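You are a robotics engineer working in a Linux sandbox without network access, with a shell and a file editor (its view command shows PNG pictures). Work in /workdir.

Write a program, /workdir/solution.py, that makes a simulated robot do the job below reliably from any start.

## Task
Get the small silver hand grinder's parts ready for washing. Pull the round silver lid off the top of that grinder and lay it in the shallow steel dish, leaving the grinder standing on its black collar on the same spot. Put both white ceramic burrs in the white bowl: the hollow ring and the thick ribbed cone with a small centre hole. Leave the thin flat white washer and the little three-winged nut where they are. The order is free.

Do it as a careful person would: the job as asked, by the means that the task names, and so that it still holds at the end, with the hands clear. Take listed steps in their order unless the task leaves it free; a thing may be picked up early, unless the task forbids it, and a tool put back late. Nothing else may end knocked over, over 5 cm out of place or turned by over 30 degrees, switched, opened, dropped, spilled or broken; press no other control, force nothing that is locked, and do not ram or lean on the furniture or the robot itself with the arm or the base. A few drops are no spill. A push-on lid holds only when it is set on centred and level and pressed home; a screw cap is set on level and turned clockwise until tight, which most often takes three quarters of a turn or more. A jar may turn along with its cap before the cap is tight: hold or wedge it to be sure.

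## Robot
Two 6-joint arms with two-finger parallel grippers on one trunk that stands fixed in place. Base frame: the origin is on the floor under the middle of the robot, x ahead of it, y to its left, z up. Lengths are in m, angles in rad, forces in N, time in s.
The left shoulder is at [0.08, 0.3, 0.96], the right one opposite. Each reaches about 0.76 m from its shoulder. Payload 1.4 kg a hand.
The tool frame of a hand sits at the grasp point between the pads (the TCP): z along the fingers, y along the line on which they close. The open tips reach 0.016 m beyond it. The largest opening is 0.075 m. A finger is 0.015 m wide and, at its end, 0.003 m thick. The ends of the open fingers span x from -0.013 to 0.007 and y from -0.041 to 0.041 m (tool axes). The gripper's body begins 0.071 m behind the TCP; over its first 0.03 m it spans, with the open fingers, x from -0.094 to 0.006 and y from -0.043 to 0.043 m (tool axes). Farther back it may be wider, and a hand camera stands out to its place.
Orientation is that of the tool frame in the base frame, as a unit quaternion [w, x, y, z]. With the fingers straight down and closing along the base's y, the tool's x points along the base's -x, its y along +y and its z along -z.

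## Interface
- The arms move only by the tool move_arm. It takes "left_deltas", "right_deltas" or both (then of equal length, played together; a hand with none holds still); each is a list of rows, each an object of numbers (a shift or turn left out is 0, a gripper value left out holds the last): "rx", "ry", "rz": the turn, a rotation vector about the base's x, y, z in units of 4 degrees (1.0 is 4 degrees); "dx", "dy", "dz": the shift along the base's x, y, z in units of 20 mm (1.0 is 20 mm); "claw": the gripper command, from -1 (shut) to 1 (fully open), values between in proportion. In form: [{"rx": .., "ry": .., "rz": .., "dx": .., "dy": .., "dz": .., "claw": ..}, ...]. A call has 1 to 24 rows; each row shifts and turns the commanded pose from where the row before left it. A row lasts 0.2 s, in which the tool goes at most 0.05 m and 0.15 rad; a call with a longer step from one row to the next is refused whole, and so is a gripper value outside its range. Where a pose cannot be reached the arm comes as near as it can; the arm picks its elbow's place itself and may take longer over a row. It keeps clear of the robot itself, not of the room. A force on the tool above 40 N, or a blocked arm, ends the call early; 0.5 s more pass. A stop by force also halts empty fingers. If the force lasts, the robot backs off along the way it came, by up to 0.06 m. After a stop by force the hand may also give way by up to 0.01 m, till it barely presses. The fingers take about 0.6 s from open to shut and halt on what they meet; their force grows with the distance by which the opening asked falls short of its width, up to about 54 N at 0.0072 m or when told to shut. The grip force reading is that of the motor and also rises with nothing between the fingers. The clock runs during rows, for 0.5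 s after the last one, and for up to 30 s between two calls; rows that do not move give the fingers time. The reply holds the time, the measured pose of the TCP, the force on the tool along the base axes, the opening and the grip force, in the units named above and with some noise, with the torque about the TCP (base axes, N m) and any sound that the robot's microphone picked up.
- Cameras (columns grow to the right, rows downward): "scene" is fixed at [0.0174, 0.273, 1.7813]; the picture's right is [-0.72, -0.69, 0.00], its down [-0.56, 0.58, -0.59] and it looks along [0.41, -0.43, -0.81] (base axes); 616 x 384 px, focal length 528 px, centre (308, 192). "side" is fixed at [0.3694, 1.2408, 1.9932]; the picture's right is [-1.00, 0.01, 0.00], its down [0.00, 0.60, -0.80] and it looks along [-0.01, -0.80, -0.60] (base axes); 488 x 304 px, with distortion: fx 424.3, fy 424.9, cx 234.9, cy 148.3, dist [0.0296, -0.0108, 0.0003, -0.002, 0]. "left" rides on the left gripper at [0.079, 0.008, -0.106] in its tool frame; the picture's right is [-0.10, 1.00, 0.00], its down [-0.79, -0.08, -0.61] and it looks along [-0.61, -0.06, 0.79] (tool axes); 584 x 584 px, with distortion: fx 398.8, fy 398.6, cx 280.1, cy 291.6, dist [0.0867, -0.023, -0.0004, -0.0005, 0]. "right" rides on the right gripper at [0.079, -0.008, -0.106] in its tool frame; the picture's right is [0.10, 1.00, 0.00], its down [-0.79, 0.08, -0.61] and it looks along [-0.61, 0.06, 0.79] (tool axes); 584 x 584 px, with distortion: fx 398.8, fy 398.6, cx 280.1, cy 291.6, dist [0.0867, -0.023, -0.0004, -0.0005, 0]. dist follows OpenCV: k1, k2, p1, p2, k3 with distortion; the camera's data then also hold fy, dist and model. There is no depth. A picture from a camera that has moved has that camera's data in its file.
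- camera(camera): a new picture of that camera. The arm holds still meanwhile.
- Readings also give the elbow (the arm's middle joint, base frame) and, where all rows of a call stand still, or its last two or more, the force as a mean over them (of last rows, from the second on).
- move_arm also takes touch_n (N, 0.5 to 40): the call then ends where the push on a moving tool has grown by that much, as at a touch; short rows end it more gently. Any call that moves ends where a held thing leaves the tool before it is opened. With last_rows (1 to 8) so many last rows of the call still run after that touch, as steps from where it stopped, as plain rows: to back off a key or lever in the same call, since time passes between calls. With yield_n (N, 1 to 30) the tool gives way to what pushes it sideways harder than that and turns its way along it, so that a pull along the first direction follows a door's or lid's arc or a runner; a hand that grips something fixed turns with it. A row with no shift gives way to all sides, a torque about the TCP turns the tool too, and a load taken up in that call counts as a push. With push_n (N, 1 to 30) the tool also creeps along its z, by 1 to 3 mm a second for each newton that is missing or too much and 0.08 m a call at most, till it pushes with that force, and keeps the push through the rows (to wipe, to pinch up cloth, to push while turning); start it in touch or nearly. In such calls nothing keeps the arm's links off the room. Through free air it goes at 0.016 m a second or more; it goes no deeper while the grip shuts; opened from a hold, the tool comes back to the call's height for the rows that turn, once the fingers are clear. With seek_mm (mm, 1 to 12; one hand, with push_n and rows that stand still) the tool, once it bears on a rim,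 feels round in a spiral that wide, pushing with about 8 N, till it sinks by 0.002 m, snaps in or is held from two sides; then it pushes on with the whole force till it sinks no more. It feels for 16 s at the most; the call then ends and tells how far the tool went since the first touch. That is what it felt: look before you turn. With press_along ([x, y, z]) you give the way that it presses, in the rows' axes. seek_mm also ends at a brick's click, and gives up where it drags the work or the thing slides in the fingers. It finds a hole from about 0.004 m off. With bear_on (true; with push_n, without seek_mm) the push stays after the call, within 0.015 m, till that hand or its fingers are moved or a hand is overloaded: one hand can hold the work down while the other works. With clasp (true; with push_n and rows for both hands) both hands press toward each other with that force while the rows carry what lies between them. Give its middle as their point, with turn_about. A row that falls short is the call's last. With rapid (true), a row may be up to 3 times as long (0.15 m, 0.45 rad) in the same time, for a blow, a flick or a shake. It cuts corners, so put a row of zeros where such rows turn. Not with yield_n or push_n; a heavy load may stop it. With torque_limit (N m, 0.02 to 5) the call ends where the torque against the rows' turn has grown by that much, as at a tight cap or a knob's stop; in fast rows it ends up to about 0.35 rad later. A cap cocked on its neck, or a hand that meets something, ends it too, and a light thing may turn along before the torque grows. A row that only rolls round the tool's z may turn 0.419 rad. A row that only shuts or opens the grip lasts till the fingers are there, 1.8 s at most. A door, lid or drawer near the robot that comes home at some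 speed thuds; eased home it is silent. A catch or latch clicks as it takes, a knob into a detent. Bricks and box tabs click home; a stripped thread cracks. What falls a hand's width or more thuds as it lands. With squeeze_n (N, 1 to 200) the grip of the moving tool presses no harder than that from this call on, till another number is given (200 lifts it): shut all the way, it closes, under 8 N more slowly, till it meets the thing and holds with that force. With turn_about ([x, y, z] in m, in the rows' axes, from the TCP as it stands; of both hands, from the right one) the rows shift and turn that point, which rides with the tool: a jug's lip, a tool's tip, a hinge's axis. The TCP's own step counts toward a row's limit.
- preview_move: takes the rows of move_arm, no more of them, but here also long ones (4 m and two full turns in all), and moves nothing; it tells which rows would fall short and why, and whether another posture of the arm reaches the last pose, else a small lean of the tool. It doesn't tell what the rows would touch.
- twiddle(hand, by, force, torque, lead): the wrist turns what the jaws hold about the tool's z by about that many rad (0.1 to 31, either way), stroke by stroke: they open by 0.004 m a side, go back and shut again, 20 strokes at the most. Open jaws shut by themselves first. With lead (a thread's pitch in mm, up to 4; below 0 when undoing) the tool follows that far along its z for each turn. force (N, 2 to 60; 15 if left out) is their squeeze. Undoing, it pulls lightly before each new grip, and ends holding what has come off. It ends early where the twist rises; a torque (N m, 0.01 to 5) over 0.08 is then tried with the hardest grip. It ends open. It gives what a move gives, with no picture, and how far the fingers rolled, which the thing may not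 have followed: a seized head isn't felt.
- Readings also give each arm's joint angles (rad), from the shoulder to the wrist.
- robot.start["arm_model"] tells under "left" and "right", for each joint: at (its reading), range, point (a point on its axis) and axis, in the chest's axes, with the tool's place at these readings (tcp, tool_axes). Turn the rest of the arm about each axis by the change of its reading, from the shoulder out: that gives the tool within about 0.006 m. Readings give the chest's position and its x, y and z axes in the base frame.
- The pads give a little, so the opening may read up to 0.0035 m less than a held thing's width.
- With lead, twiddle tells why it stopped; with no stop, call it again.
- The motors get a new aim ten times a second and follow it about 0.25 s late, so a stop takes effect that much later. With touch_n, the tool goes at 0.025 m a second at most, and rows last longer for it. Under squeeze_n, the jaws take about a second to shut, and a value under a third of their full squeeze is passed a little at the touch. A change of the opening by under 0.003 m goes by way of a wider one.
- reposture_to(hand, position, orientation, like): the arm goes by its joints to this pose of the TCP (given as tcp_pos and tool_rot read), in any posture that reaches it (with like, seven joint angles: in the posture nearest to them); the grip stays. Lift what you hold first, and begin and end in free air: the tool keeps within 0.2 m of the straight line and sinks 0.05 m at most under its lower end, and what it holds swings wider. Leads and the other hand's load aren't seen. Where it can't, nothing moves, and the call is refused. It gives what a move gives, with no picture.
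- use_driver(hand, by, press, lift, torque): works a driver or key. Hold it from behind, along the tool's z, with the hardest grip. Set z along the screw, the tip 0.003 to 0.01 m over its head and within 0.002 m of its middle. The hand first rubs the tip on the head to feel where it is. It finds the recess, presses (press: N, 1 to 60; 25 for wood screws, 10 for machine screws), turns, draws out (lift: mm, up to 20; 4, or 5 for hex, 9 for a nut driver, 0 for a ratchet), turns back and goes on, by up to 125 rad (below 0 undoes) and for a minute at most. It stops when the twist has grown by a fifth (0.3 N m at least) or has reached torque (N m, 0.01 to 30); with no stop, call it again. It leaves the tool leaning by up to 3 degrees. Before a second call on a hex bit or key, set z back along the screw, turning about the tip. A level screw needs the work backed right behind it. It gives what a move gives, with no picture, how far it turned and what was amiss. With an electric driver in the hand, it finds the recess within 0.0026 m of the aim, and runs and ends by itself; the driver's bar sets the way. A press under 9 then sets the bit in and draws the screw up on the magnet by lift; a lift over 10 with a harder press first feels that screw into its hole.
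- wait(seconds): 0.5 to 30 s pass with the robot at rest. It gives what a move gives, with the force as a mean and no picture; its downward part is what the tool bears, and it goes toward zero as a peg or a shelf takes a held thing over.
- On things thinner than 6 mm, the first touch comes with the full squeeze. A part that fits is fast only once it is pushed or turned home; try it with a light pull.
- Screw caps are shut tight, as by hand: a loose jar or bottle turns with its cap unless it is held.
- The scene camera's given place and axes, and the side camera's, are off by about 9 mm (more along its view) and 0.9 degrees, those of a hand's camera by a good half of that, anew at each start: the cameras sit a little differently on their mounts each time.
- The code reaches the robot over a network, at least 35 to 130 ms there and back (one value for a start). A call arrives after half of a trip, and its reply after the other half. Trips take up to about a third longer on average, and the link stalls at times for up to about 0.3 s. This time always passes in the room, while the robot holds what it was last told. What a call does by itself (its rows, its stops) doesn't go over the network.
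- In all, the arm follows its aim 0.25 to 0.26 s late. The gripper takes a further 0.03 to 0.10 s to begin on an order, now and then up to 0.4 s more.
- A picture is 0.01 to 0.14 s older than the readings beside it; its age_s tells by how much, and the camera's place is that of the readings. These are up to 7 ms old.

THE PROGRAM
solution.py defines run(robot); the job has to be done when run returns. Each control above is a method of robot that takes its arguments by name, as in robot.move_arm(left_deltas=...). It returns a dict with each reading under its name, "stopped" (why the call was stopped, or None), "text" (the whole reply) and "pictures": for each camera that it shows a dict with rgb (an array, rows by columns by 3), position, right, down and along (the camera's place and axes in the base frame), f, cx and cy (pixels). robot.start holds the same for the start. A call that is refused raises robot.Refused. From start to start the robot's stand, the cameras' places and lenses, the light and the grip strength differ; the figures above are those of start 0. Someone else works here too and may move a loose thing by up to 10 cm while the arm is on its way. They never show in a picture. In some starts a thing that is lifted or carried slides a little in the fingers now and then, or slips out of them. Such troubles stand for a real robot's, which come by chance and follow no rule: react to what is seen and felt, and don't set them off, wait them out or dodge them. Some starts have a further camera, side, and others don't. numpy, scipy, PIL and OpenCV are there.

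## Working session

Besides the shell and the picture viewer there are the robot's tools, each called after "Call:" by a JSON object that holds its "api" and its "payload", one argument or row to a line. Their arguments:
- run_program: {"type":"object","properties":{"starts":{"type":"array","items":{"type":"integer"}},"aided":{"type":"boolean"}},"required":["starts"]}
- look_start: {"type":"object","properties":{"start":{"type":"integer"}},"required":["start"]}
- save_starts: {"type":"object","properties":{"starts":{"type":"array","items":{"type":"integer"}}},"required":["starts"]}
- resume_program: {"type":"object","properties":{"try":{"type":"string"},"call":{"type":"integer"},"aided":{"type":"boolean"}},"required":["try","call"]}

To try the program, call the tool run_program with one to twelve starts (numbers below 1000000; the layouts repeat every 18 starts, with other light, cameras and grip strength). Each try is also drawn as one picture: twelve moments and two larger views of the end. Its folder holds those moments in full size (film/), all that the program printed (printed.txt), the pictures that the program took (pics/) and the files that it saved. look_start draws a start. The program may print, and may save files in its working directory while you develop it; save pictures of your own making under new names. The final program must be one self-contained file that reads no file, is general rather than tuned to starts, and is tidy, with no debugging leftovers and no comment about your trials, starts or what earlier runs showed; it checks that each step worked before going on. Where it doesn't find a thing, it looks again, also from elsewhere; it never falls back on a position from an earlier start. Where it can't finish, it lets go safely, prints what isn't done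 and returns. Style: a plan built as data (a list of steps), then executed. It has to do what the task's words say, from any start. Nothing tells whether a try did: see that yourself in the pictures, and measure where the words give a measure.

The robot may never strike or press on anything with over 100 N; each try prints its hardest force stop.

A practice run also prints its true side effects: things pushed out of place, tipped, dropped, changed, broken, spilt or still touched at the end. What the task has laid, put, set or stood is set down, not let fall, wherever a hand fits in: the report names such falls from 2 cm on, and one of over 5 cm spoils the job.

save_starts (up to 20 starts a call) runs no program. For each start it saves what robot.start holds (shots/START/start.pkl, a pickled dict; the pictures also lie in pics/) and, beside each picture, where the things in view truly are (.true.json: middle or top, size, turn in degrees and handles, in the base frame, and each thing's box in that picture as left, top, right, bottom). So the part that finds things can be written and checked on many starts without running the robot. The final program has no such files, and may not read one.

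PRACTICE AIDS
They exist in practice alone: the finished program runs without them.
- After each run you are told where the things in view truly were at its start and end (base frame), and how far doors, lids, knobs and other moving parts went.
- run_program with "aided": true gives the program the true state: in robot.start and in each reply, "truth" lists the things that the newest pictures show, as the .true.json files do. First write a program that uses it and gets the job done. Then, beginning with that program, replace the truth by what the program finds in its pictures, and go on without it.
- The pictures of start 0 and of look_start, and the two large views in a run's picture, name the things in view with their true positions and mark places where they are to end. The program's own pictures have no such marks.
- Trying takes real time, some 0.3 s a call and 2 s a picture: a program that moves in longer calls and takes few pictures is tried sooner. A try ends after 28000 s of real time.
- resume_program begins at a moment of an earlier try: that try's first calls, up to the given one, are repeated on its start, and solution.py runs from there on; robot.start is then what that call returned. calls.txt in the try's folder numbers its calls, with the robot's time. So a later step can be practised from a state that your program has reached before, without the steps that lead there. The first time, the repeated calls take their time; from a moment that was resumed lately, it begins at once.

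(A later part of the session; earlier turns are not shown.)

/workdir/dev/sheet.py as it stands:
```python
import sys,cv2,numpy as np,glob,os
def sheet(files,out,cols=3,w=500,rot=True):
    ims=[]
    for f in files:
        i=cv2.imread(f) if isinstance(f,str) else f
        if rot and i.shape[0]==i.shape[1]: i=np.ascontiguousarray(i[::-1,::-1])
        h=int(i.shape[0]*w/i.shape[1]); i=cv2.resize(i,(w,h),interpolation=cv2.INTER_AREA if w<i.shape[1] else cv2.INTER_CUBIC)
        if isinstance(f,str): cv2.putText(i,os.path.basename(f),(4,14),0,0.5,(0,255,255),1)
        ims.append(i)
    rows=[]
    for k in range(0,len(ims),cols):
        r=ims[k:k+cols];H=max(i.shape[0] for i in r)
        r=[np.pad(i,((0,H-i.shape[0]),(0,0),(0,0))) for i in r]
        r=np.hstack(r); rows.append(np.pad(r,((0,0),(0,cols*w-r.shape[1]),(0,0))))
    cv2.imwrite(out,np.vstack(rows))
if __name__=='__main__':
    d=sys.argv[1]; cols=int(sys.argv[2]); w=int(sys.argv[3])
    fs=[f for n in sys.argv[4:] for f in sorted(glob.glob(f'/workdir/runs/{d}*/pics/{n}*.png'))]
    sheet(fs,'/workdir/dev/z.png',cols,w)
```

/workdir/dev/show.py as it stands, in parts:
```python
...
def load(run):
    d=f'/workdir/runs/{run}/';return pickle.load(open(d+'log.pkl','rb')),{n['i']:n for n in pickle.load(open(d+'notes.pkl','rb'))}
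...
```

```bash
cd /workdir/dev; cat p4_job.py logger.py build.py show.py
```

```text
from p3_arm import *  #DEV


def cloud(*parts):
    """Points all over convex parts, each given by its corners in mm."""
    points = np.vstack([np.linspace(a, b, int(np.linalg.norm(np.subtract(a, b)) / 2) + 2)
                        for part in parts for a, b in combinations(part, 2)])
    corners = np.vstack(parts)
    return np.vstack([corners, points[np.unique(np.rint(points / 6), axis=0, return_index=True)[1]]]) * MM


# Cuts through a finger: x of its back edge, z there and at its straight edge, and its thickness.
CUTS = ((-7, 12, 16, 3), (-29, -14, -14, 8), (-45, -32, -32, 16), (-88, -54, -54, 23))
FINGER_CLOUD = cloud(*[[(x, y, z) for back, z_back, z_edge, thick in pair for x, z in ((back, z_back), (7, z_edge)) for y in (0, thick)]
                       for pair in zip(CUTS, CUTS[1:])])
TIP = np.array([7, 0, 16]) * MM


def palm_cloud(lens):
    housing = np.array(list(product((-11, 11), (-11, 11), (-24, 0)))) @ turn([0, -37.5 * DEG, 0]).T
    return cloud(list(product((-94, 6), (-43, 43), (-66, -88))), list(product((-72, -16), (-26, 26), (-88, -200))),
                 [(0, 0, -118), lens / MM + [0, 0, -12]], housing + lens / MM)


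# How a thing is taken: the point of the pads on its axis, the height of the tips over its foot, its width and the squeeze.
Grip = namedtuple('Grip', 'pad tips width squeeze')
GRIPS = {'ring': Grip(np.array([1, 0, 7]) * MM, 3 * MM, 38 * MM, 20),
         'cone': Grip(np.array([1, 0, 7]) * MM, 3 * MM, 28 * MM, 20),
         'lid': Grip(np.array([2, 0, 10]) * MM, 4 * MM, 47 * MM, 25),
         'grinder': Grip(np.array([1, 0, 11]) * MM, 45 * MM, 46.5 * MM, 40)}
SEAM = 98.7 * MM
LID_GRIP = Grip(np.array([4, 0, 13]) * MM, SEAM, 47 * MM, 30)
HOLD_PITCH = 65 * DEG       # steeper, the holding fingers stand in the way of the pulling ones
HOVER, NEAR = 0.07, 0.025   # where the hand stops to look, counted back along its fingers


def gripping(grip, foot, yaw, pitch):
    axes = leaning(*np.broadcast_arrays(yaw, pitch))
    return pose_of(foot - (axes @ grip.pad) * [1, 1, 0] + UP * (grip.tips - (axes @ TIP)[..., 2:]), axes)


def grid(*ranges):
    return [axis.ravel() for axis in np.meshgrid(*ranges)]


def heading(way):
    return np.arctan2(way[..., 1], way[..., 0])


class Trouble(Exception):
    """A step did not work."""


class Job:
    """What the robot knows and does."""

    def __init__(self, robot):
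        self.robot = robot
        self.left, self.right = self.arms = [Arm(robot, name) for name in ('left', 'right')]
        self.world = World([arm.eye for arm in self.arms])
        self.palms = {arm: palm_cloud(arm.eye.told[0]) for arm in self.arms}
        self.looked = {arm: arm.read for arm in self.arms}
        self.loads, self.inside, self.overviews = {}, {}, []

    # Seeing

    def picture(self, arm):
        return View(self.robot.camera(camera=arm.name)['pictures'][arm.name])

    def look(self, arm, *wanted):
        view, world = self.picture(arm), self.world
        for part in both_fingers(FINGER, arm.opening) + [GRIPPER] + ([self.load_cloud(arm)] if arm in self.loads else []):
            view.hide(arm.eye.from_tool(part))
        way, swing = np.linalg.norm(difference(self.looked[arm], arm.read).reshape(2, 3), axis=1)
        self.looked[arm], across = arm.read, arm.read[:3, 1]
        world.loosen(arm.name, np.diag(np.repeat([MM + 0.02 * way + 0.005 * swing, 0.3 * DEG + 0.04 * way + 0.035 * swing], 3)))
        world.loosen(arm.name, np.r_[cross(across, arm.read[:3, :3] @ [0.044, 0, 0.24]), across][None] * 0.7 * DEG)
        overview = (arm, view, view.free.copy())
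        seen = world.study(arm.eye, view, wanted, [name for name, _ in self.loads.values()] + list(self.inside))
        for each in self.arms:
            each.error = world[each.name]
        self.view = overview
        LOG.looked(self, arm, view, seen)  #DEV
        return seen

    def find(self, arm, name):
        if name not in self.look(arm, name):
            raise Trouble(f'the {name} is not to be seen')

    # Planning

    def load_cloud(self, arm):
        name, pose = self.loads[arm]
        return placed(self.world.shapes[name].solid(np.array([MM, 0, 0]), UP) - [MM, 0, 0], pose)

    def hand_cloud(self, arm, opening):
        return np.vstack(both_fingers(FINGER_CLOUD, opening) + [self.palms[arm]])

    def room(self, arm, poses, opening, ignore=()):
        """For each pose, the least distance from the hand and its load to the table, the things and the other hand."""
        world, other = self.world, self.arms[arm is self.left]
        points = self.hand_cloud(arm, opening)
        bonus = np.zeros(len(points))
        if arm in self.loads:
            load = self.load_cloud(arm)
            points, bonus = np.vstack([points, load]), np.r_[bonus, np.full(len(load), 4 * MM)]
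        points = placed(points, poses)
        room = placed(self.palms[arm], poses)[..., 2].min(1) - TABLE
        held = {name: (each.pose @ pose)[:3, 3] for each, (name, pose) in self.loads.items()}
        for name in world.known - set(ignore) - set(self.loads.get(arm, ())[:1]):
            foot = held.get(name, world[name])
            if name in self.inside:
                foot = world[self.inside[name]] + UP * world.shapes[self.inside[name]].wall
            room = np.minimum(room, (world.shapes[name].distance(points - foot) + bonus).min(1))
        if other.name not in ignore:
            tree = cKDTree(placed(self.hand_cloud(other, other.opening), other.pose))
            room = np.minimum(room, tree.query(points, distance_upper_bound=0.03)[0].min(1))
        return room

    @staticmethod
    def cheapest(costs, judge, enough):
        """The option with the best worth less cost, and its worth. judge() gives the worths of some options."""
        best, merit, worth = None, -np.inf, -np.inf
        for some in np.array_split(np.argsort(costs), len(costs) // 120 + 1):
            if not len(some) or enough - costs[some[0]] <= merit:
                break
            worths = np.minimum(judge(some), enough)
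            merits = np.where(worths > 2 * MM, worths - costs[some], -np.inf)
            if merits.max() > merit:
                best, merit, worth = some[merits.argmax()], merits.max(), worths[merits.argmax()]
        return best, merit

    def way_in(self, arm, poses, opening, ignore=()):
        """The room on the last stretch to each pose; none where the arm does not reach."""
        room = np.zeros(len(poses))
        good = arm.reaches(poses)
        if good.any():
            good[good] = arm.reaches(backed(poses[good], NEAR), 0.005)
        if good.any():
            room[good] = np.min([self.room(arm, backed(poses[good], back), opening, ignore) + 0.05 * back
                                 for back in (0, 0.015, 0.03, 0.05)], 0)
        return room

    def choose_grip(self, arm, name):
        grip, foot = GRIPS[name], self.world[name]
        swing, pitch = grid(np.arange(-84, 85, 6) * DEG, np.arange(10, 56, 3) * DEG)
        poses = gripping(grip, foot, heading(arm.outward(foot)) + swing, pitch)
        costs = 0.004 * np.abs(swing) + 0.012 * np.abs(pitch - 22 * DEG)
        best, merit = self.cheapest(costs, lambda some: self.way_in(arm, poses[some], grip.width + 0.02, [name]), 0.02)
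        return (None if best is None else poses[best]), merit

    def choose_release(self, arm, vessel):
        foot, axis = self.world[vessel], self.loads[arm][1][:3, 2]
        swing, pitch, ahead, rise = grid(np.arange(-45, 46, 15) * DEG, np.arange(10, 61, 4) * DEG,
                                         np.arange(0, 13, 4) * MM, np.arange(0, 31, 3) * MM)
        yaw = heading(arm.outward(foot)) + swing
        axes = leaning(yaw, pitch)
        load = self.load_cloud(arm) @ np.swapaxes(axes, 1, 2)
        place = foot - load.mean(1) * [1, 1, 0] + np.c_[ahead * np.cos(yaw), ahead * np.sin(yaw), rise - load[..., 2].min(1)]
        poses = pose_of(place + UP * (self.world.shapes[vessel].wall + 2 * MM), axes)
        costs = 0.002 * np.abs(swing) + 0.006 * np.arccos(np.clip(axes[:, 2] @ axis, -1, 1)) + 0.1 * ahead + 0.25 * rise
        best, merit = self.cheapest(costs, lambda some: self.way_in(arm, poses[some], arm.opening + 0.008), 0.006)
        return (None if best is None else poses[best]), merit

    # Moving

    @staticmethod
    def within_reach(arm, pose):
        poses = shifted(pose, np.outer(np.arange(0, -0.25, -0.005), arm.outward(pose[:3, 3])))
        return poses[arm.reaches(poses).argmax()]

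    def go(self, arm, *poses, stride=0.03):
        done = arm.move(*poses, stride=stride)
        LOG.moved(arm)  #DEV
        if not done:
            raise Trouble(f'the {arm.name} arm was stopped: {arm.stopped or "out of reach"}')

    def travel(self, arm, goal):
        """Goes to a pose, over the things if they are in the way."""
        start, options = arm.pose, []
        for rise in np.arange(0, 0.2, 0.02):
            top = min(start[2, 3], goal[2, 3]) + rise
            corners = [self.within_reach(arm, shifted(pose, UP * (top - pose[2, 3]))) for pose in (start, goal) if top > pose[2, 3]]
            way = track([start, *corners, goal], 0.012)
            room, count = self.room(arm, way, arm.opening), np.arange(len(way))
            wanted = np.minimum(np.minimum(room[0] + 0.003 * count, room[-1] + 0.003 * count[::-1]), 0.02)
            lack = np.max(wanted - room) if arm.reaches(way[1:], 0).all() else np.inf
            options.append((max(lack, 2 * MM), rise, room[1:].min(), corners))
            if lack <= 2 * MM:
                break
        lack, rise, least, corners = min(options)
        print('   travel', arm.name, round(lack, 3), rise, round(least, 3))  #DEV
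        if lack > 0.012 or least <= 0:
            raise Trouble(f'there is no free way for the {arm.name} arm')
        self.go(arm, *corners, goal, stride=0.02 if arm in self.loads else 0.03)

    def approach(self, arm, name, choose, opening, slack):
        """Brings the hand to a pose at a thing, looking on the way and choosing anew if the thing has moved."""
        for _ in range(4):
            goal, spot = choose(), self.world[name].copy()
            if goal is None:
                raise Trouble(f'the {arm.name} hand cannot get at the {name}')
            print('  goal', name, np.round(goal[:3, 3], 3), 'yaw', round(heading(goal[:3, 2]) / DEG), 'pitch', round(np.arccos(-goal[2, 2]) / DEG))  #DEV
            self.travel(arm, self.within_reach(arm, backed(goal, HOVER)))
            if opening:
                arm.claw(opening)
            for back in (NEAR, 0):
                self.find(arm, name)
                shift = self.world[name] - spot
                if np.linalg.norm(shift) > 0.012:
                    break
                self.go(arm, backed(shifted(goal, shift), back), stride=0.008)
            else:
                goal = shifted(goal, shift)
                miss = (arm.pose[:3, 3] - goal[:3, 3]) @ turn(UP * heading(goal[:3, 2]))
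                print('  miss', np.round(miss * 1e3, 1))  #DEV
                if (np.abs(miss) < slack).all():
                    return goal
            self.withdraw(arm, goal)
        raise Trouble(f'the {arm.name} hand does not come to rest at the {name}')

    def withdraw(self, arm, goal):
        """Backs out along the fingers, as far as the hand still has to go to be clear of a goal."""
        pose = arm.pose
        gone = (goal[:3, 3] - pose[:3, 3]) @ goal[:3, 2]
        self.go(arm, *[self.within_reach(arm, backed(pose, back - gone)) for back in (NEAR, HOVER) if back > gone - 0.03], stride=0.015)

    def rest(self, arm):
        side = 1 if arm is self.left else -1
        return pose_of([0.36, 0.23 * side, 1.12], leaning(-30 * DEG * side, 28 * DEG))

    def grasp(self, arm, name, grip, foot):
        arm.claw(0, squeeze_n=grip.squeeze)
        print('  grasp', name, arm.opening)  #DEV
        if not grip.width - 0.006 < arm.opening < grip.width + 0.002:
            raise Trouble(f'the {name} is not between the fingers')
        pose = np.linalg.inv(arm.pose) @ pose_of(foot, np.eye(3))
        self.loads[arm] = name, shifted(pose, [0, -pose[1, 3], 0])

    def release(self, arm, gap):
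        name, pose = self.loads.pop(arm)
        self.world.put(name, (arm.pose @ pose)[:3, 3], (0.004, 0.004, 0.002))
        arm.claw(arm.opening + gap)

    # Steps

    def survey(self):
        for arm in self.arms:
            self.go(arm, pose_of(np.r_[arm.pose[:2, 3], 1.05], leaning(0, 10 * DEG)), self.rest(arm))
            views, openings = [], []
            for opening in (0.038, WIDEST):
                arm.claw(opening)
                views.append(self.picture(arm))
                openings.append(arm.opening)
            arm.eye.calibrate(views, openings)
            self.look(arm, *set(SHAPES) - {'lid'})
            self.overviews.append(self.view)

    def pick(self, name):
        arm = max(self.arms, key=lambda arm: self.choose_grip(arm, name)[1])
        grip = GRIPS[name]
        goal = self.approach(arm, name, lambda: self.choose_grip(arm, name)[0], grip.width + 0.02, np.array([3.5, 6, 3]) * MM)
        self.picture(arm)  #DEV
        self.grasp(arm, name, grip, self.world[name])
        self.go(arm, shifted(arm.pose, UP * 0.012), stride=0.008)
        self.withdraw(arm, goal)
        return arm

    def lay(self, arm, vessel):
        name = self.loads[arm][0]
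        goal = self.approach(arm, vessel, lambda: self.choose_release(arm, vessel)[0], None, np.array([4, 4, 4]) * MM)
        self.picture(arm)  #DEV
        self.release(arm, 0.008)
        self.inside[name] = vessel
        self.withdraw(arm, goal)
        self.look(arm, vessel)

    def put_away(self, name, vessel):
        self.lay(self.pick(name), vessel)

    def on_table(self, spots):
        around = 0.04 * np.array([(np.cos(a), np.sin(a), 0) for a in np.arange(12) * np.pi / 6])
        wood = np.zeros((len(spots), len(around)), bool)
        for arm, view, free in self.overviews:
            place, axes = arm.eye.pose(view, self.world[arm.name])
            at = view.index(view.pixels((spots[:, None] + around - place) @ axes))
            wood |= view.wood[at] & (free[at] > 0)
        return wood.mean(1)

    def plan_pull(self):
        """Where to stand the grinder so that both hands can get at it from opposite sides, and the way there."""
        left, right, grip, home = self.left, self.right, GRIPS['grinder'], self.world['grinder']
        yaws = np.arange(-100, 31, 5) * DEG
        starts = gripping(grip, home, yaws, HOLD_PITCH)
        start_room = self.way_in(left, starts, grip.width + 0.016, ['grinder', 'right'])
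        x, y, yaw, apart, pitch = grid(np.arange(-0.17, 0.03, 0.01), np.arange(-0.08, 0.081, 0.01), np.arange(-105, -64, 5) * DEG,
                                       np.array([180, 170]) * DEG, np.array([45, 57]) * DEG)
        spots = home + np.c_[x, y, 0 * x]
        holds, pulls = gripping(grip, spots, yaw, HOLD_PITCH), gripping(LID_GRIP, spots, yaw + apart, pitch)
        good = spots[:, 0] > min(self.world[n][0] - SHAPES[n].radius for n in ('bowl', 'dish')) - 0.008
        good[good] = right.reaches(shifted(pulls[good], UP * 0.02))
        good[good] = left.reaches(holds[good])
        costs = 0.03 * np.hypot(x, y) + 0.025 * (np.pi - apart) + 0.005 * (pitch - 45 * DEG)
        self.loads[left] = 'grinder', np.linalg.inv(starts[0]) @ pose_of(home, np.eye(3))
        merits = np.full(len(x), -np.inf)
        for some in np.array_split(np.flatnonzero(good), good.sum() // 200 + 1):
            merits[some] = np.minimum(self.room(left, holds[some], grip.width, ['right']), 0.018) - costs[some]
        best = (2 * MM, None, None, None)
        for index in np.argsort(-merits)[:12]:
            for first in np.argsort(-np.minimum(start_room, 0.018) + 0.002 * np.abs(yaws - yaw[index]))[:6]:
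                for share in (0.5, 0.2):
                    middle = gripping(grip, (home + spots[index]) / 2, yaws[first] + share * (yaw[index] - yaws[first]), HOLD_PITCH)
                    way = [starts[first], middle, holds[index]]
                    room = min(start_room[first], self.room(left, track(way, 0.012), grip.width, ['right']).min(), 0.018)
                    if room - costs[index] > best[0] and left.reaches(middle[None])[0]:
                        best = room - costs[index], way, (yaw[index] + apart[index], pitch[index]), (room, spots[index], yaws[first] / DEG, yaw[index] / DEG, apart[index] / DEG, pitch[index] / DEG, share)
        del self.loads[left]
        print('  pull plan', good.sum(), best[0], best[3])  #DEV
        self.way, self.pull = best[1:3]
        return self.way[0] if self.way else None

    def hold_grinder(self):
        arm, grip = self.left, GRIPS['grinder']
        goal = self.approach(arm, 'grinder', self.plan_pull, grip.width + 0.016, np.array([2.5, 3, 4]) * MM)
        self.look(arm, 'grinder')
        self.home = self.world['grinder'].copy()
        self.grasp(arm, 'grinder', grip, self.home)
        self.way = [arm.pose] + [shifted(pose, goal[:3, 3] - self.way[0][:3, 3]) for pose in self.way[1:]]
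        self.start_error = arm.error.copy()
        self.carry(self.way)

    def carry(self, way):
        """Takes the grinder along a way, just clear of the table, and stands it down."""
        arm = self.left
        for pose in track(way, 0.05):
            self.go(arm, shifted(pose, UP * 0.008), stride=0.008)
            self.look(arm)
        self.go(arm, shifted(way[-1], UP * -0.002), stride=0.004)
        self.look(arm)

    def pull_lid(self):
        holder, arm = self.left, self.right
        load = self.loads.pop(holder)
        self.world.put('grinder', np.r_[(holder.pose @ load[1])[:2, 3], TABLE], (0.005, 0.005, MM))
        self.go(holder, shifted(holder.pose, UP * -0.006), stride=0.004)
        goal = self.approach(arm, 'grinder', lambda: gripping(LID_GRIP, self.world['grinder'], *self.pull), LID_GRIP.width + 0.01,
                             np.array([2, 3, 1.5]) * MM)
        self.look(arm, 'grinder')
        self.picture(holder)  #DEV
        self.robot.camera(camera='scene')  #DEV
        self.grasp(arm, 'lid', LID_GRIP, self.world['grinder'] + UP * 0.093)
        self.world.known.add('lid')
        self.world.shapes['grinder'] = OPEN_GRINDER
        self.loads[holder] = load
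        start = arm.pose
        for up in (4, 8, 12, 16, 20):
            self.go(arm, shifted(start, UP * up * MM), stride=0.004)
            self.picture(holder)  #DEV
        self.withdraw(arm, goal)

    def lay_lid(self):
        self.lay(self.right, 'dish')
        self.park(self.right)

    def return_grinder(self):
        arm = self.left
        self.carry(self.way[::-1])
        self.release(arm, 0.016)
        self.withdraw(arm, arm.pose)
        self.look(arm, 'grinder')
        self.park(arm)

    def park(self, arm):
        self.travel(arm, self.rest(arm))
        arm.claw(WIDEST)
        self.look(arm)


PLAN = [('find the things', Job.survey),
        ('put the ring burr in the bowl', Job.put_away, 'ring', 'bowl'),
        ('put the cone burr in the bowl', Job.put_away, 'cone', 'bowl'),
        ('hold the grinder', Job.hold_grinder),
        ('pull the lid off', Job.pull_lid),
        ('lay the lid in the dish', Job.lay_lid),
        ('stand the grinder on its spot', Job.return_grinder)]


def run(robot):
    job = Job(robot)
    for words, step, *names in PLAN:
        print('STEP', words)  #DEV
        step(job, *names)


import pickle, time, traceback
np.set_printoptions(precision=4, suppress=True, linewidth=220)
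TRUE_NAMES = {'ring burr': 'ring', 'cone burr': 'cone', 'cupping bowl': 'bowl', 'parts dish': 'dish', 'small coffee grinder': 'grinder',
              'catch cup': 'cup', 'click washer': 'washer', 'small grinder lid': 'lid'}


class Logged:
    def __init__(self, robot):
        self.robot, self.start, self.Refused, self.log = robot, robot.start, robot.Refused, [('start', {}, robot.start)]
        self.notes, self.t0, self.file = [], time.process_time(), open('trace.txt', 'w')

    def __getattr__(self, name):
        def call(**kw):
            reply = getattr(self.robot, name)(**kw)
            self.log.append((name, kw, reply))
            return reply
        return call

    def truth(self):
        return {v: t for t in self.log[-1][2].get('truth', []) for k, v in TRUE_NAMES.items() if t['name'].endswith(k)}

    def say(self, *a, **k):
        _print(f'{len(self.log) - 1:3d}', *a, file=self.file, flush=True)

    def looked(self, job, arm, view, seen):
        T, W = self.truth(), job.world
        def err(n):
            return ' (%.0f %.0f)' % tuple((W[n][:2] - T[n]['centre'][:2]) * 1e3) if n in T else ''
        self.say('look', arm.name[0], ' '.join('%.1f' % v for v in W[arm.name] * np.repeat([1e3, 1 / DEG], 3)), '|',
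                 ' '.join(f"{n[:4]} {f.note[0]:.2f}/{f.note[1]:.0f}{'*' if f.note[2] else ''}{err(n)}" for n, f in seen.items()), 't%.0f' % (time.process_time() - self.t0))
        self.notes.append(dict(i=len(self.log) - 1, arm=arm.name, error=W[arm.name].copy(), mount=arm.eye.mount, told=arm.eye.told, opening=arm.opening,
                               loads={a.name: l for a, l in job.loads.items()}, inside=dict(job.inside), things={n: W[n].copy() for n in W.known},
                               fits={n: (f.foot, f.axis, f.cov, f.note) for n, f in seen.items()}))

    def moved(self, arm):
        self.say('   move', arm.name[0], ' '.join('%.1f' % v for v in arm.last), 'F', arm.force, 'w', arm.opening)


_run, _print = run, print


def run(robot):
    global LOG, print
    robot = LOG = Logged(robot)
    print = LOG.say
    try:
        _run(robot)
    except Exception:
        print(traceback.format_exc())
        _print(traceback.format_exc()[-300:])
    finally:
        pickle.dump(robot.log, open('log.pkl', 'wb'))
        pickle.dump(robot.notes, open('notes.pkl', 'wb'))
import sys,re
final='--final' in sys.argv
parts=[a for a in sys.argv[1:] if not a.startswith('--')]
out=[]
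for p in parts:
    for line in open('/workdir/dev/'+p+'.py').read().split('\n'):
        if re.match(r'from p\d_\w+ import',line): continue
        if final and line.rstrip().endswith('#DEV'): continue
        out.append(line)
s=re.sub(r'\n{4,}','\n\n\n','\n'.join(out)).rstrip()+'\n'
open('/workdir/solution.py','w').write(s)
compile(s,'solution.py','exec')
print(len(s.split('\n')),'lines')
import sys,pickle
from p4_job import *
from sheet import sheet
def load(run):
    d=f'/workdir/runs/{run}/';return pickle.load(open(d+'log.pkl','rb')),{n['i']:n for n in pickle.load(open(d+'notes.pkl','rb'))}
def pic(log,notes,i,k=1):
    name,p=list(log[i][2]['pictures'].items())[0];v=View(p);im=cv2.resize(v.rgb[...,::-1],None,fx=k,fy=k).copy()
    for n,(foot,axis,cov,note) in notes.get(i,{'fits':{}})['fits'].items():
        P,T,sh=SHAPES[n].outline(foot,axis)
        for u in v.pixels(P)[sh]: cv2.circle(im,tuple(np.round((u+.5)*k-.5).astype(int)),2,(0,255,0),-1)
    if im.shape[0]==im.shape[1]: im=np.ascontiguousarray(im[::-1,::-1])
    cv2.putText(im,f'{i} {name}',(5,22),0,0.8,(0,255,255),2)
    return im
if __name__=='__main__':
    cols,w=int(sys.argv[1]),int(sys.argv[2]);ims=[]
    for a in sys.argv[3:]:
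        if 'start' in a: log,notes=load(a)
        else: ims.append(pic(log,notes,int(a)))
    sheet(ims,'z.png',cols,w,rot=False)
```

```bash
cd /workdir/dev; cat t5.py; cat x5.py; python3 -c "
import pickle,numpy as np
s=pickle.load(open('/workdir/shots/0/start.pkl','rb'))
m=s['arm_model']['left']
for k,v in m.items(): print(k,np.round(np.array(v),3).tolist())
print(s.keys())
"; ls /workdir/runs; ls /workdir/runs/008_start2
```

```text
import pickle,time,sys
from p4_job import *
np.set_printoptions(precision=3,suppress=True,linewidth=220)
st=pickle.load(open('/workdir/shots/1/start.pkl','rb'))
class R: start=st
def desc(g): return None if g is None else (np.round(g[:3,3],3),round(heading(g[:3,2])/DEG),round(np.arccos(-g[2,2])/DEG))
for ox in (0,-0.05,-0.1):
    J=Job(R)
    for a in J.arms: a.read=J.rest(a)
    for n,p in dict(bowl=(.53,.03),dish=(.56,-.19),cup=(.515,-.296),grinder=(.63,-.07),ring=(.6,.13),cone=(.64,.05),washer=(.775,.008)).items():
        J.world.put(n,(p[0]+ox,p[1],TABLE),(MM,)*3);J.world.known.add(n)
    for n in('ring','cone'):
        t=time.time();g,m=J.choose_grip(J.left,n);print(ox,n,desc(g),round(m,4),desc(J.choose_grip(J.right,n)[0]),round(time.time()-t,1))
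        J.loads[J.left]=n,np.linalg.inv(g)@pose_of(J.world[n],np.eye(3));J.left.opening=GRIPS[n].width-0.001
        t=time.time();g,m=J.choose_release(J.left,'bowl');print('   rel',desc(g),round(m,4),(g@J.loads[J.left][1])[:3,3],round(time.time()-t,1))
        del J.loads[J.left];J.inside[n]='bowl'
    t=time.time();J.plan_pull();print(round(time.time()-t,1))
    g=gripping(LID_GRIP,np.zeros(3),*J.pull);J.loads[J.right]='lid',np.linalg.inv(g)@pose_of(UP*0.093,np.eye(3));J.right.opening=0.046
    t=time.time();g,m=J.choose_release(J.right,'dish');print('   rel',desc(g),round(m,4),(g@J.loads[J.right][1])[:3,3],round(time.time()-t,1))
from p4_job import *
def run(robot):
    J=Job(robot);rng=np.random.default_rng(1);out=[]
    for a in J.arms: a.move(pose_of(np.r_[a.pose[:2,3],1.05],leaning(0,10*DEG)),J.rest(a))
    for a,p,yaw,pitch,extra in ((J.left,(.548,.131,1.05),-19,22,0.012),(J.left,(.637,.054,1.05),-59,52,0.003),(J.left,(.63,-.07,1.06),-10,65,0.005),
                          (J.right,(.50,-.11,1.05),90,45,0.005),(J.right,(.55,-.10,1.05),85,57,0.005)):
        if a is J.right and J.left.pose[0,3]>0.4: J.left.move(J.rest(J.left))
        g=J.within_reach(a,pose_of(p,leaning(yaw*DEG,pitch*DEG)));g=shifted(g,-extra*a.outward(g[:3,3]))
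        F=turn(UP*yaw*DEG)
        for k,(stride,ease) in enumerate(((0.008,0),(0.003,0),(0.008,0.0015),(0.0015,0))):
            res=[]
            for t in range(5):
                a.move(J.within_reach(a,shifted(backed(g,0.06),rng.normal(0,0.004,3))))
                a.move(shifted(backed(g,0.022),rng.normal(0,0.001,3)),stride=max(stride,0.003),ease=ease);r=[a.last[:3]@F]
                for c in range(3):
                    a.move(g,stride=stride if c==0 else (0.01,0.001)[k%2],ease=ease);r.append(a.last[:3]@F)
                res.append(r)
            res=np.array(res);out.append(res)
            print(a.name,yaw,pitch,'q3 %.2f'%a.joints[2],stride,ease,' | '.join(' '.join('%4.1f'%v for v in np.sqrt((res[:,c]**2).mean(0))) for c in range(4)),'zmean %.1f'%res[:,1,2].mean())
    pickle.dump(out,open('res.pkl','wb'))
at [-0.005, 0.089, 0.0, 1.528, 1.541, 1.577, -0.005]
range [[-2.583, 3.019], [-1.536, 2.059], [0.0, 0.0], [0.035, 3.054], [-1.536, 1.536], [0.035, 3.107], [-2.059, 2.059]]
point [[0.06, 0.3, -0.041], [0.08, 0.3, 0.0], [0.08, 0.3, 0.0], [0.103, 0.3, 0.263], [0.351, 0.301, 0.312], [0.389, 0.302, 0.237], [0.349, 0.302, 0.202]]
axis [[0.0, 0.0, -1.0], [-0.004, 1.0, 0.0], [0.0, 0.0, 0.0], [-0.004, 1.0, 0.0], [-0.004, 1.0, 0.0], [1.0, 0.004, -0.016], [0.016, -0.007, 1.0]]
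002_start9
003_start0
003_start1
003_start10
003_start11
003_start13
003_start2
003_start3
003_start4
003_start5
003_start6
003_start7
003_start8
004_start0
004_start1
005_start0
005_start1
005_start2
006_start2
006_start4
007_start4
008_start0
008_start1
008_start2
009_start0
009_start3
calls.txt
film
film.png
log.pkl
notes.pkl
pics
printed.txt
solution.py
trace.txtTraceback (most recent call last):
    return bound(*args, **kwds)
numpy._core._exceptions._UFuncOutputCastingError: Cannot cast ufunc 'multiply' output from dtype('float64') to dtype('bool') with casting rule 'same_kind'

During handling of the above exception, another exception occurred:

Traceback (most recent call last):
  File "<string>", line 5, in <module>
    for k,v in m.items(): print(k,np.round(np.array(v),3).tolist())
                                  ~~~~~~~~^^^^^^^^^^^^^^^
numpy._core._exceptions._UFuncOutputCastingError: Cannot cast ufunc 'multiply' output from dtype('float64') to dtype('bool') with casting rule 'same_kind'
```

View /workdir/start0/pics/000_side.png

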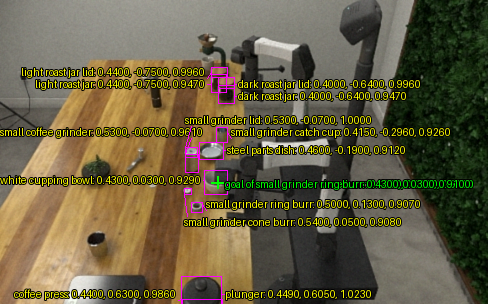

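View /workdir/runs/008_start2/film.png

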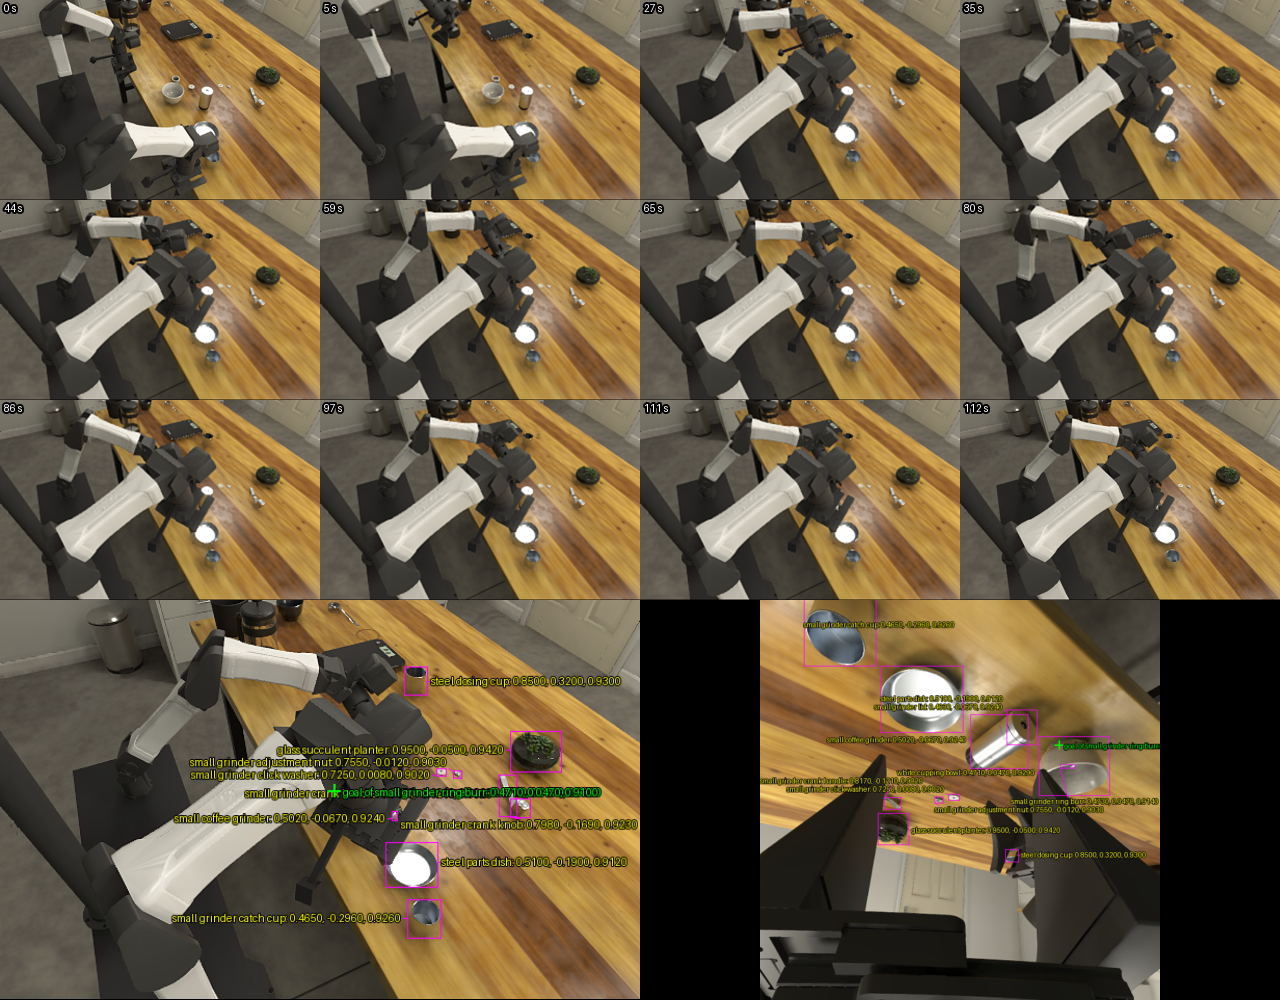

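```bash
cd /workdir/runs/008_start2; grep -v HALT trace.txt | cut -c1-200 | head -120; cat printed.txt | tail -20
```

```text
  0 STEP find the things
  1    move l 0.7 1.4 0.2 -0.0 0.1 -0.1 F [-5.8  2.2 -6.5] w 0.0749
  6 look l -0.0 -0.3 7.0 0.2 -2.5 -0.1 | ring 0.89/1* (5 14) cone 0.85/0* (8 16) bowl 0.73/0* (11 9) wash 0.69/1* grin 0.65/0* (14 16) dish 0.58/1* (20 12) t9
  7    move r -0.4 0.2 0.0 -0.1 0.1 -0.4 F [-3.5 -0.6 -3. ] w 0.0749
 12 look r 3.8 4.9 -2.4 -2.4 1.8 -0.5 | cone 0.86/2 (-3 2) dish 0.81/1 (0 4) bowl 0.79/1 (-2 1) grin 0.65/0 (-2 3) cup 0.67/15* (362 602) t14
 12 STEP put the ring burr in the bowl
 12   goal ring [0.545 0.133 0.92 ] yaw -19 pitch 22
 12    travel left 0.002 0.0 0.031
 13    move l -3.5 -2.8 2.6 -0.4 -0.1 0.1 F [0.  0.7 1.2] w 0.0749
 15 look l -0.4 -2.3 0.2 -0.6 -1.8 -2.7 | ring 0.89/1 (-2 -1) wash 0.83/0 (-3 3) bowl 0.49/3 (-2 0) t16
 16    move l 1.0 1.7 -1.9 -0.1 0.4 -0.0 F [-2.   1.   0.4] w 0.0581
 17 look l -0.4 -1.9 0.6 -0.8 -1.6 -2.7 | ring 0.85/0 (-2 -1) wash 0.84/1 (-3 2) bowl 0.32/1 (-2 0) t18
 18    move l 0.4 -0.1 0.6 0.0 -0.1 -0.1 F [0.5 0.6 2.3] w 0.0581
 18   miss [0.4 0.1 0.6]
 20   grasp ring 0.0373
 21    move l 0.8 -0.1 0.8 0.1 0.1 0.0 F [-9.5  2.7 -3.3] w 0.0373
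 22    move l 0.7 0.5 -1.8 0.0 0.1 0.0 F [-0.8  0.5 -2.4] w 0.0373
 22   goal bowl [0.477 0.03  0.937] yaw -33 pitch 18
 22    travel left 0.002 0.0 0.018
 23    move l -1.3 -0.1 -0.1 0.0 -0.1 0.2 F [-3.9  3.6 -3.6] w 0.0373
 24 look l -2.2 -3.3 -1.7 -1.2 -1.9 -3.2 | cone 0.82/1 (-2 1) bowl 0.64/0 (-2 1) grin 0.68/12 (-2 2) dish 0.61/7 (-2 1) t21
 25    move l -1.1 -0.2 3.4 -0.1 0.0 -0.3 F [ 0.2 -1.9  1.1] w 0.0373
 26 look l -2.5 -3.2 -1.2 -1.2 -1.6 -3.1 | cone 0.83/1 (-2 3) bowl 0.64/1 (-2 2) dish 0.42/8 (-1 1) t23
 27    move l 0.2 0.7 -0.2 -0.2 -0.2 0.1 F [ 2.4 -2.9  2. ] w 0.0373
 27   miss [-0.2  0.7 -0.2]
 30    move l 1.5 -0.3 -1.1 0.2 0.0 0.0 F [ 4.4 -3.5  2.3] w 0.0452
 31 look l -2.2 -3.0 -0.6 -1.2 -1.3 -3.1 | grin 0.71/1 (-1 3) bowl 0.62/0 (-2 3) cone 0.61/0 (-2 3) dish 0.64/5 (-1 0) t25
 31 STEP put the cone burr in the bowl
 31   goal cone [0.587 0.058 0.919] yaw -73 pitch 46
 31    travel left 0.002 0.02 0.019
 32    move l -1.2 1.4 5.3 0.3 -0.2 0.1 F [ 3.2 -0.4  0.6] w 0.0452
 34 look l -3.1 -2.4 4.3 -0.5 -4.0 -2.5 | cone 0.93/2 (-3 3) wash 0.80/0 (-3 5) grin 0.66/0 (-2 3) bowl 0.65/4 (-2 3) t28
 35    move l 1.3 -2.0 -0.2 -0.0 -0.0 -0.2 F [ 6.4 -0.9  1.4] w 0.0482
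 36 look l -2.4 -0.1 3.7 -0.4 -3.8 -2.6 | cone 0.92/1 (-3 2) wash 0.80/1 (-4 4) grin 0.58/0 (-2 2) bowl 0.41/1 (-2 2) t29
 37    move l -1.4 0.9 1.0 -0.3 0.2 0.1 F [-0.1  0.3  1.4] w 0.0482
 37   miss [-1.3 -1.1  1. ]
 39   grasp cone 0.0267
 40    move l 1.1 -0.3 3.5 -0.1 -0.4 -0.0 F [ 2.6 -0.1  1.6] w 0.0267
 41    move l 3.4 -0.7 4.1 0.1 -1.4 0.4 F [ 3.9 -1.1  0.8] w 0.0267
 41   goal bowl [0.474 0.034 0.941] yaw -33 pitch 34
 41    travel left 0.002 0.02 0.024
 42    move l -2.6 1.4 -2.3 -0.4 0.5 -0.6 F [ 4.3 -2.2  0.9] w 0.0267
 43 look l -1.9 -2.6 2.6 -0.4 -1.9 -3.4 | bowl 0.82/1 (-2 2) wash 0.73/1 (-4 3) dish 0.73/1 (-3 0) grin 0.56/2 (-3 2) t35
 44    move l -2.3 0.7 0.7 0.1 0.4 0.0 F [-1.1  1.5  0.6] w 0.0267
 45 look l -1.6 -1.9 2.8 -0.3 -1.7 -3.5 | bowl 0.88/0 (-3 2) wash 0.77/1 (-4 2) dish 0.76/1 (-3 0) grin 0.41/1 (-3 2) t36
 46    move l 0.3 -0.7 1.4 0.1 -0.3 0.4 F [-3.9  3.1 -1.6] w 0.0267
 46   miss [ 0.6 -0.5  1.4]
 49    move l -2.2 2.7 -4.3 0.5 0.8 -0.0 F [ 0.2 -0.1 -1.3] w 0.0347
 50 look l -2.1 -2.4 2.6 -0.2 -1.7 -3.6 | bowl 0.82/0 (-2 2) wash 0.75/0 (-4 2) dish 0.71/0 (-3 0) grin 0.56/0 (-3 1) t37
 50 STEP hold the grinder
 50   pull plan 3960 0.012728961240532176 (np.float64(0.014626327836633202), array([ 0.5168, -0.0886,  0.8997]), np.float64(-85.0), np.float64(-100.0), np.float64(180.0), np.float64(45.0), 0.5)
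 50   goal grinder [ 0.576 -0.059  0.958] yaw -85 pitch 65
 50    travel left 0.002 0.02 0.032
 51    move l 0.3 -1.7 4.2 0.3 -0.6 0.3 F [ 5.7 -1.9  1.4] w 0.0347
 53 look l -6.6 -2.0 5.5 -1.0 -4.8 -2.1 | grin 0.80/1 (-3 1) dish 0.65/1 (-4 0) bowl 0.38/2 (-3 1) t42
 54    move l 1.4 -0.1 9.1 -0.5 -0.8 -0.2 F [ 4.3 -0.7  2.2] w 0.0627
 55 look l -3.3 0.2 9.8 -1.1 -5.2 -1.6 | grin 0.67/5 (-3 -0) dish 0.64/25 (-5 -1) t43
 56    move l 0.8 -0.1 6.4 -0.8 -1.2 0.1 F [-2.4  1.   1.2] w 0.0627
 56   miss [0.2 0.8 6.4]
 57    move l -1.0 0.6 -9.9 1.0 1.5 0.2 F [12.7 -3.7  1.9] w 0.0627
 57   pull plan 3505 0.01180160120822811 (np.float64(0.01437850461350254), array([ 0.5273, -0.0803,  0.8995]), np.float64(-80.0), np.float64(-95.0), np.float64(180.0), np.float64(57.0), 0.5)
 57   goal grinder [ 0.576 -0.061  0.958] yaw -80 pitch 65
 57    travel left 0.002 0.0 0.025
 58    move l -1.8 0.5 -8.9 0.0 1.2 -0.5 F [ 6.6 -0.5 -1.5] w 0.0627
 60 look l -3.3 0.2 9.8 -1.1 -5.2 -1.6 |  t49
 60 Traceback (most recent call last):
  File "solution.py", line 1023, in run
    _run(robot)
    ~~~~^^^^^^^
  File "solution.py", line 974, in run
    step(job, *names)
    ~~~~^^^^^^^^^^^^^
  File "solution.py", line 906, in hold_grinder
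    goal = self.approach(arm, 'grinder', self.plan_pull, grip.width + 0.016, np.array([2.5, 3, 4]) * MM)
  File "solution.py", line 790, in approach
    self.find(arm, name)
    ~~~~~~~~~^^^^^^^^^^^
  File "solution.py", line 670, in find
    raise Trouble(f'the {name} is not to be seen')
<run_path>.Trouble: the grinder is not to be seen

 self.plan_pull, grip.width + 0.016, np.array([2.5, 3, 4]) * MM)
  File "solution.py", line 790, in approach
    self.find(arm, name)
    ~~~~~~~~~^^^^^^^^^^^
  File "solution.py", line 670, in find
    raise Trouble(f'the {name} is not to be seen')
<run_path>.Trouble: the grinder is not to be seen
```

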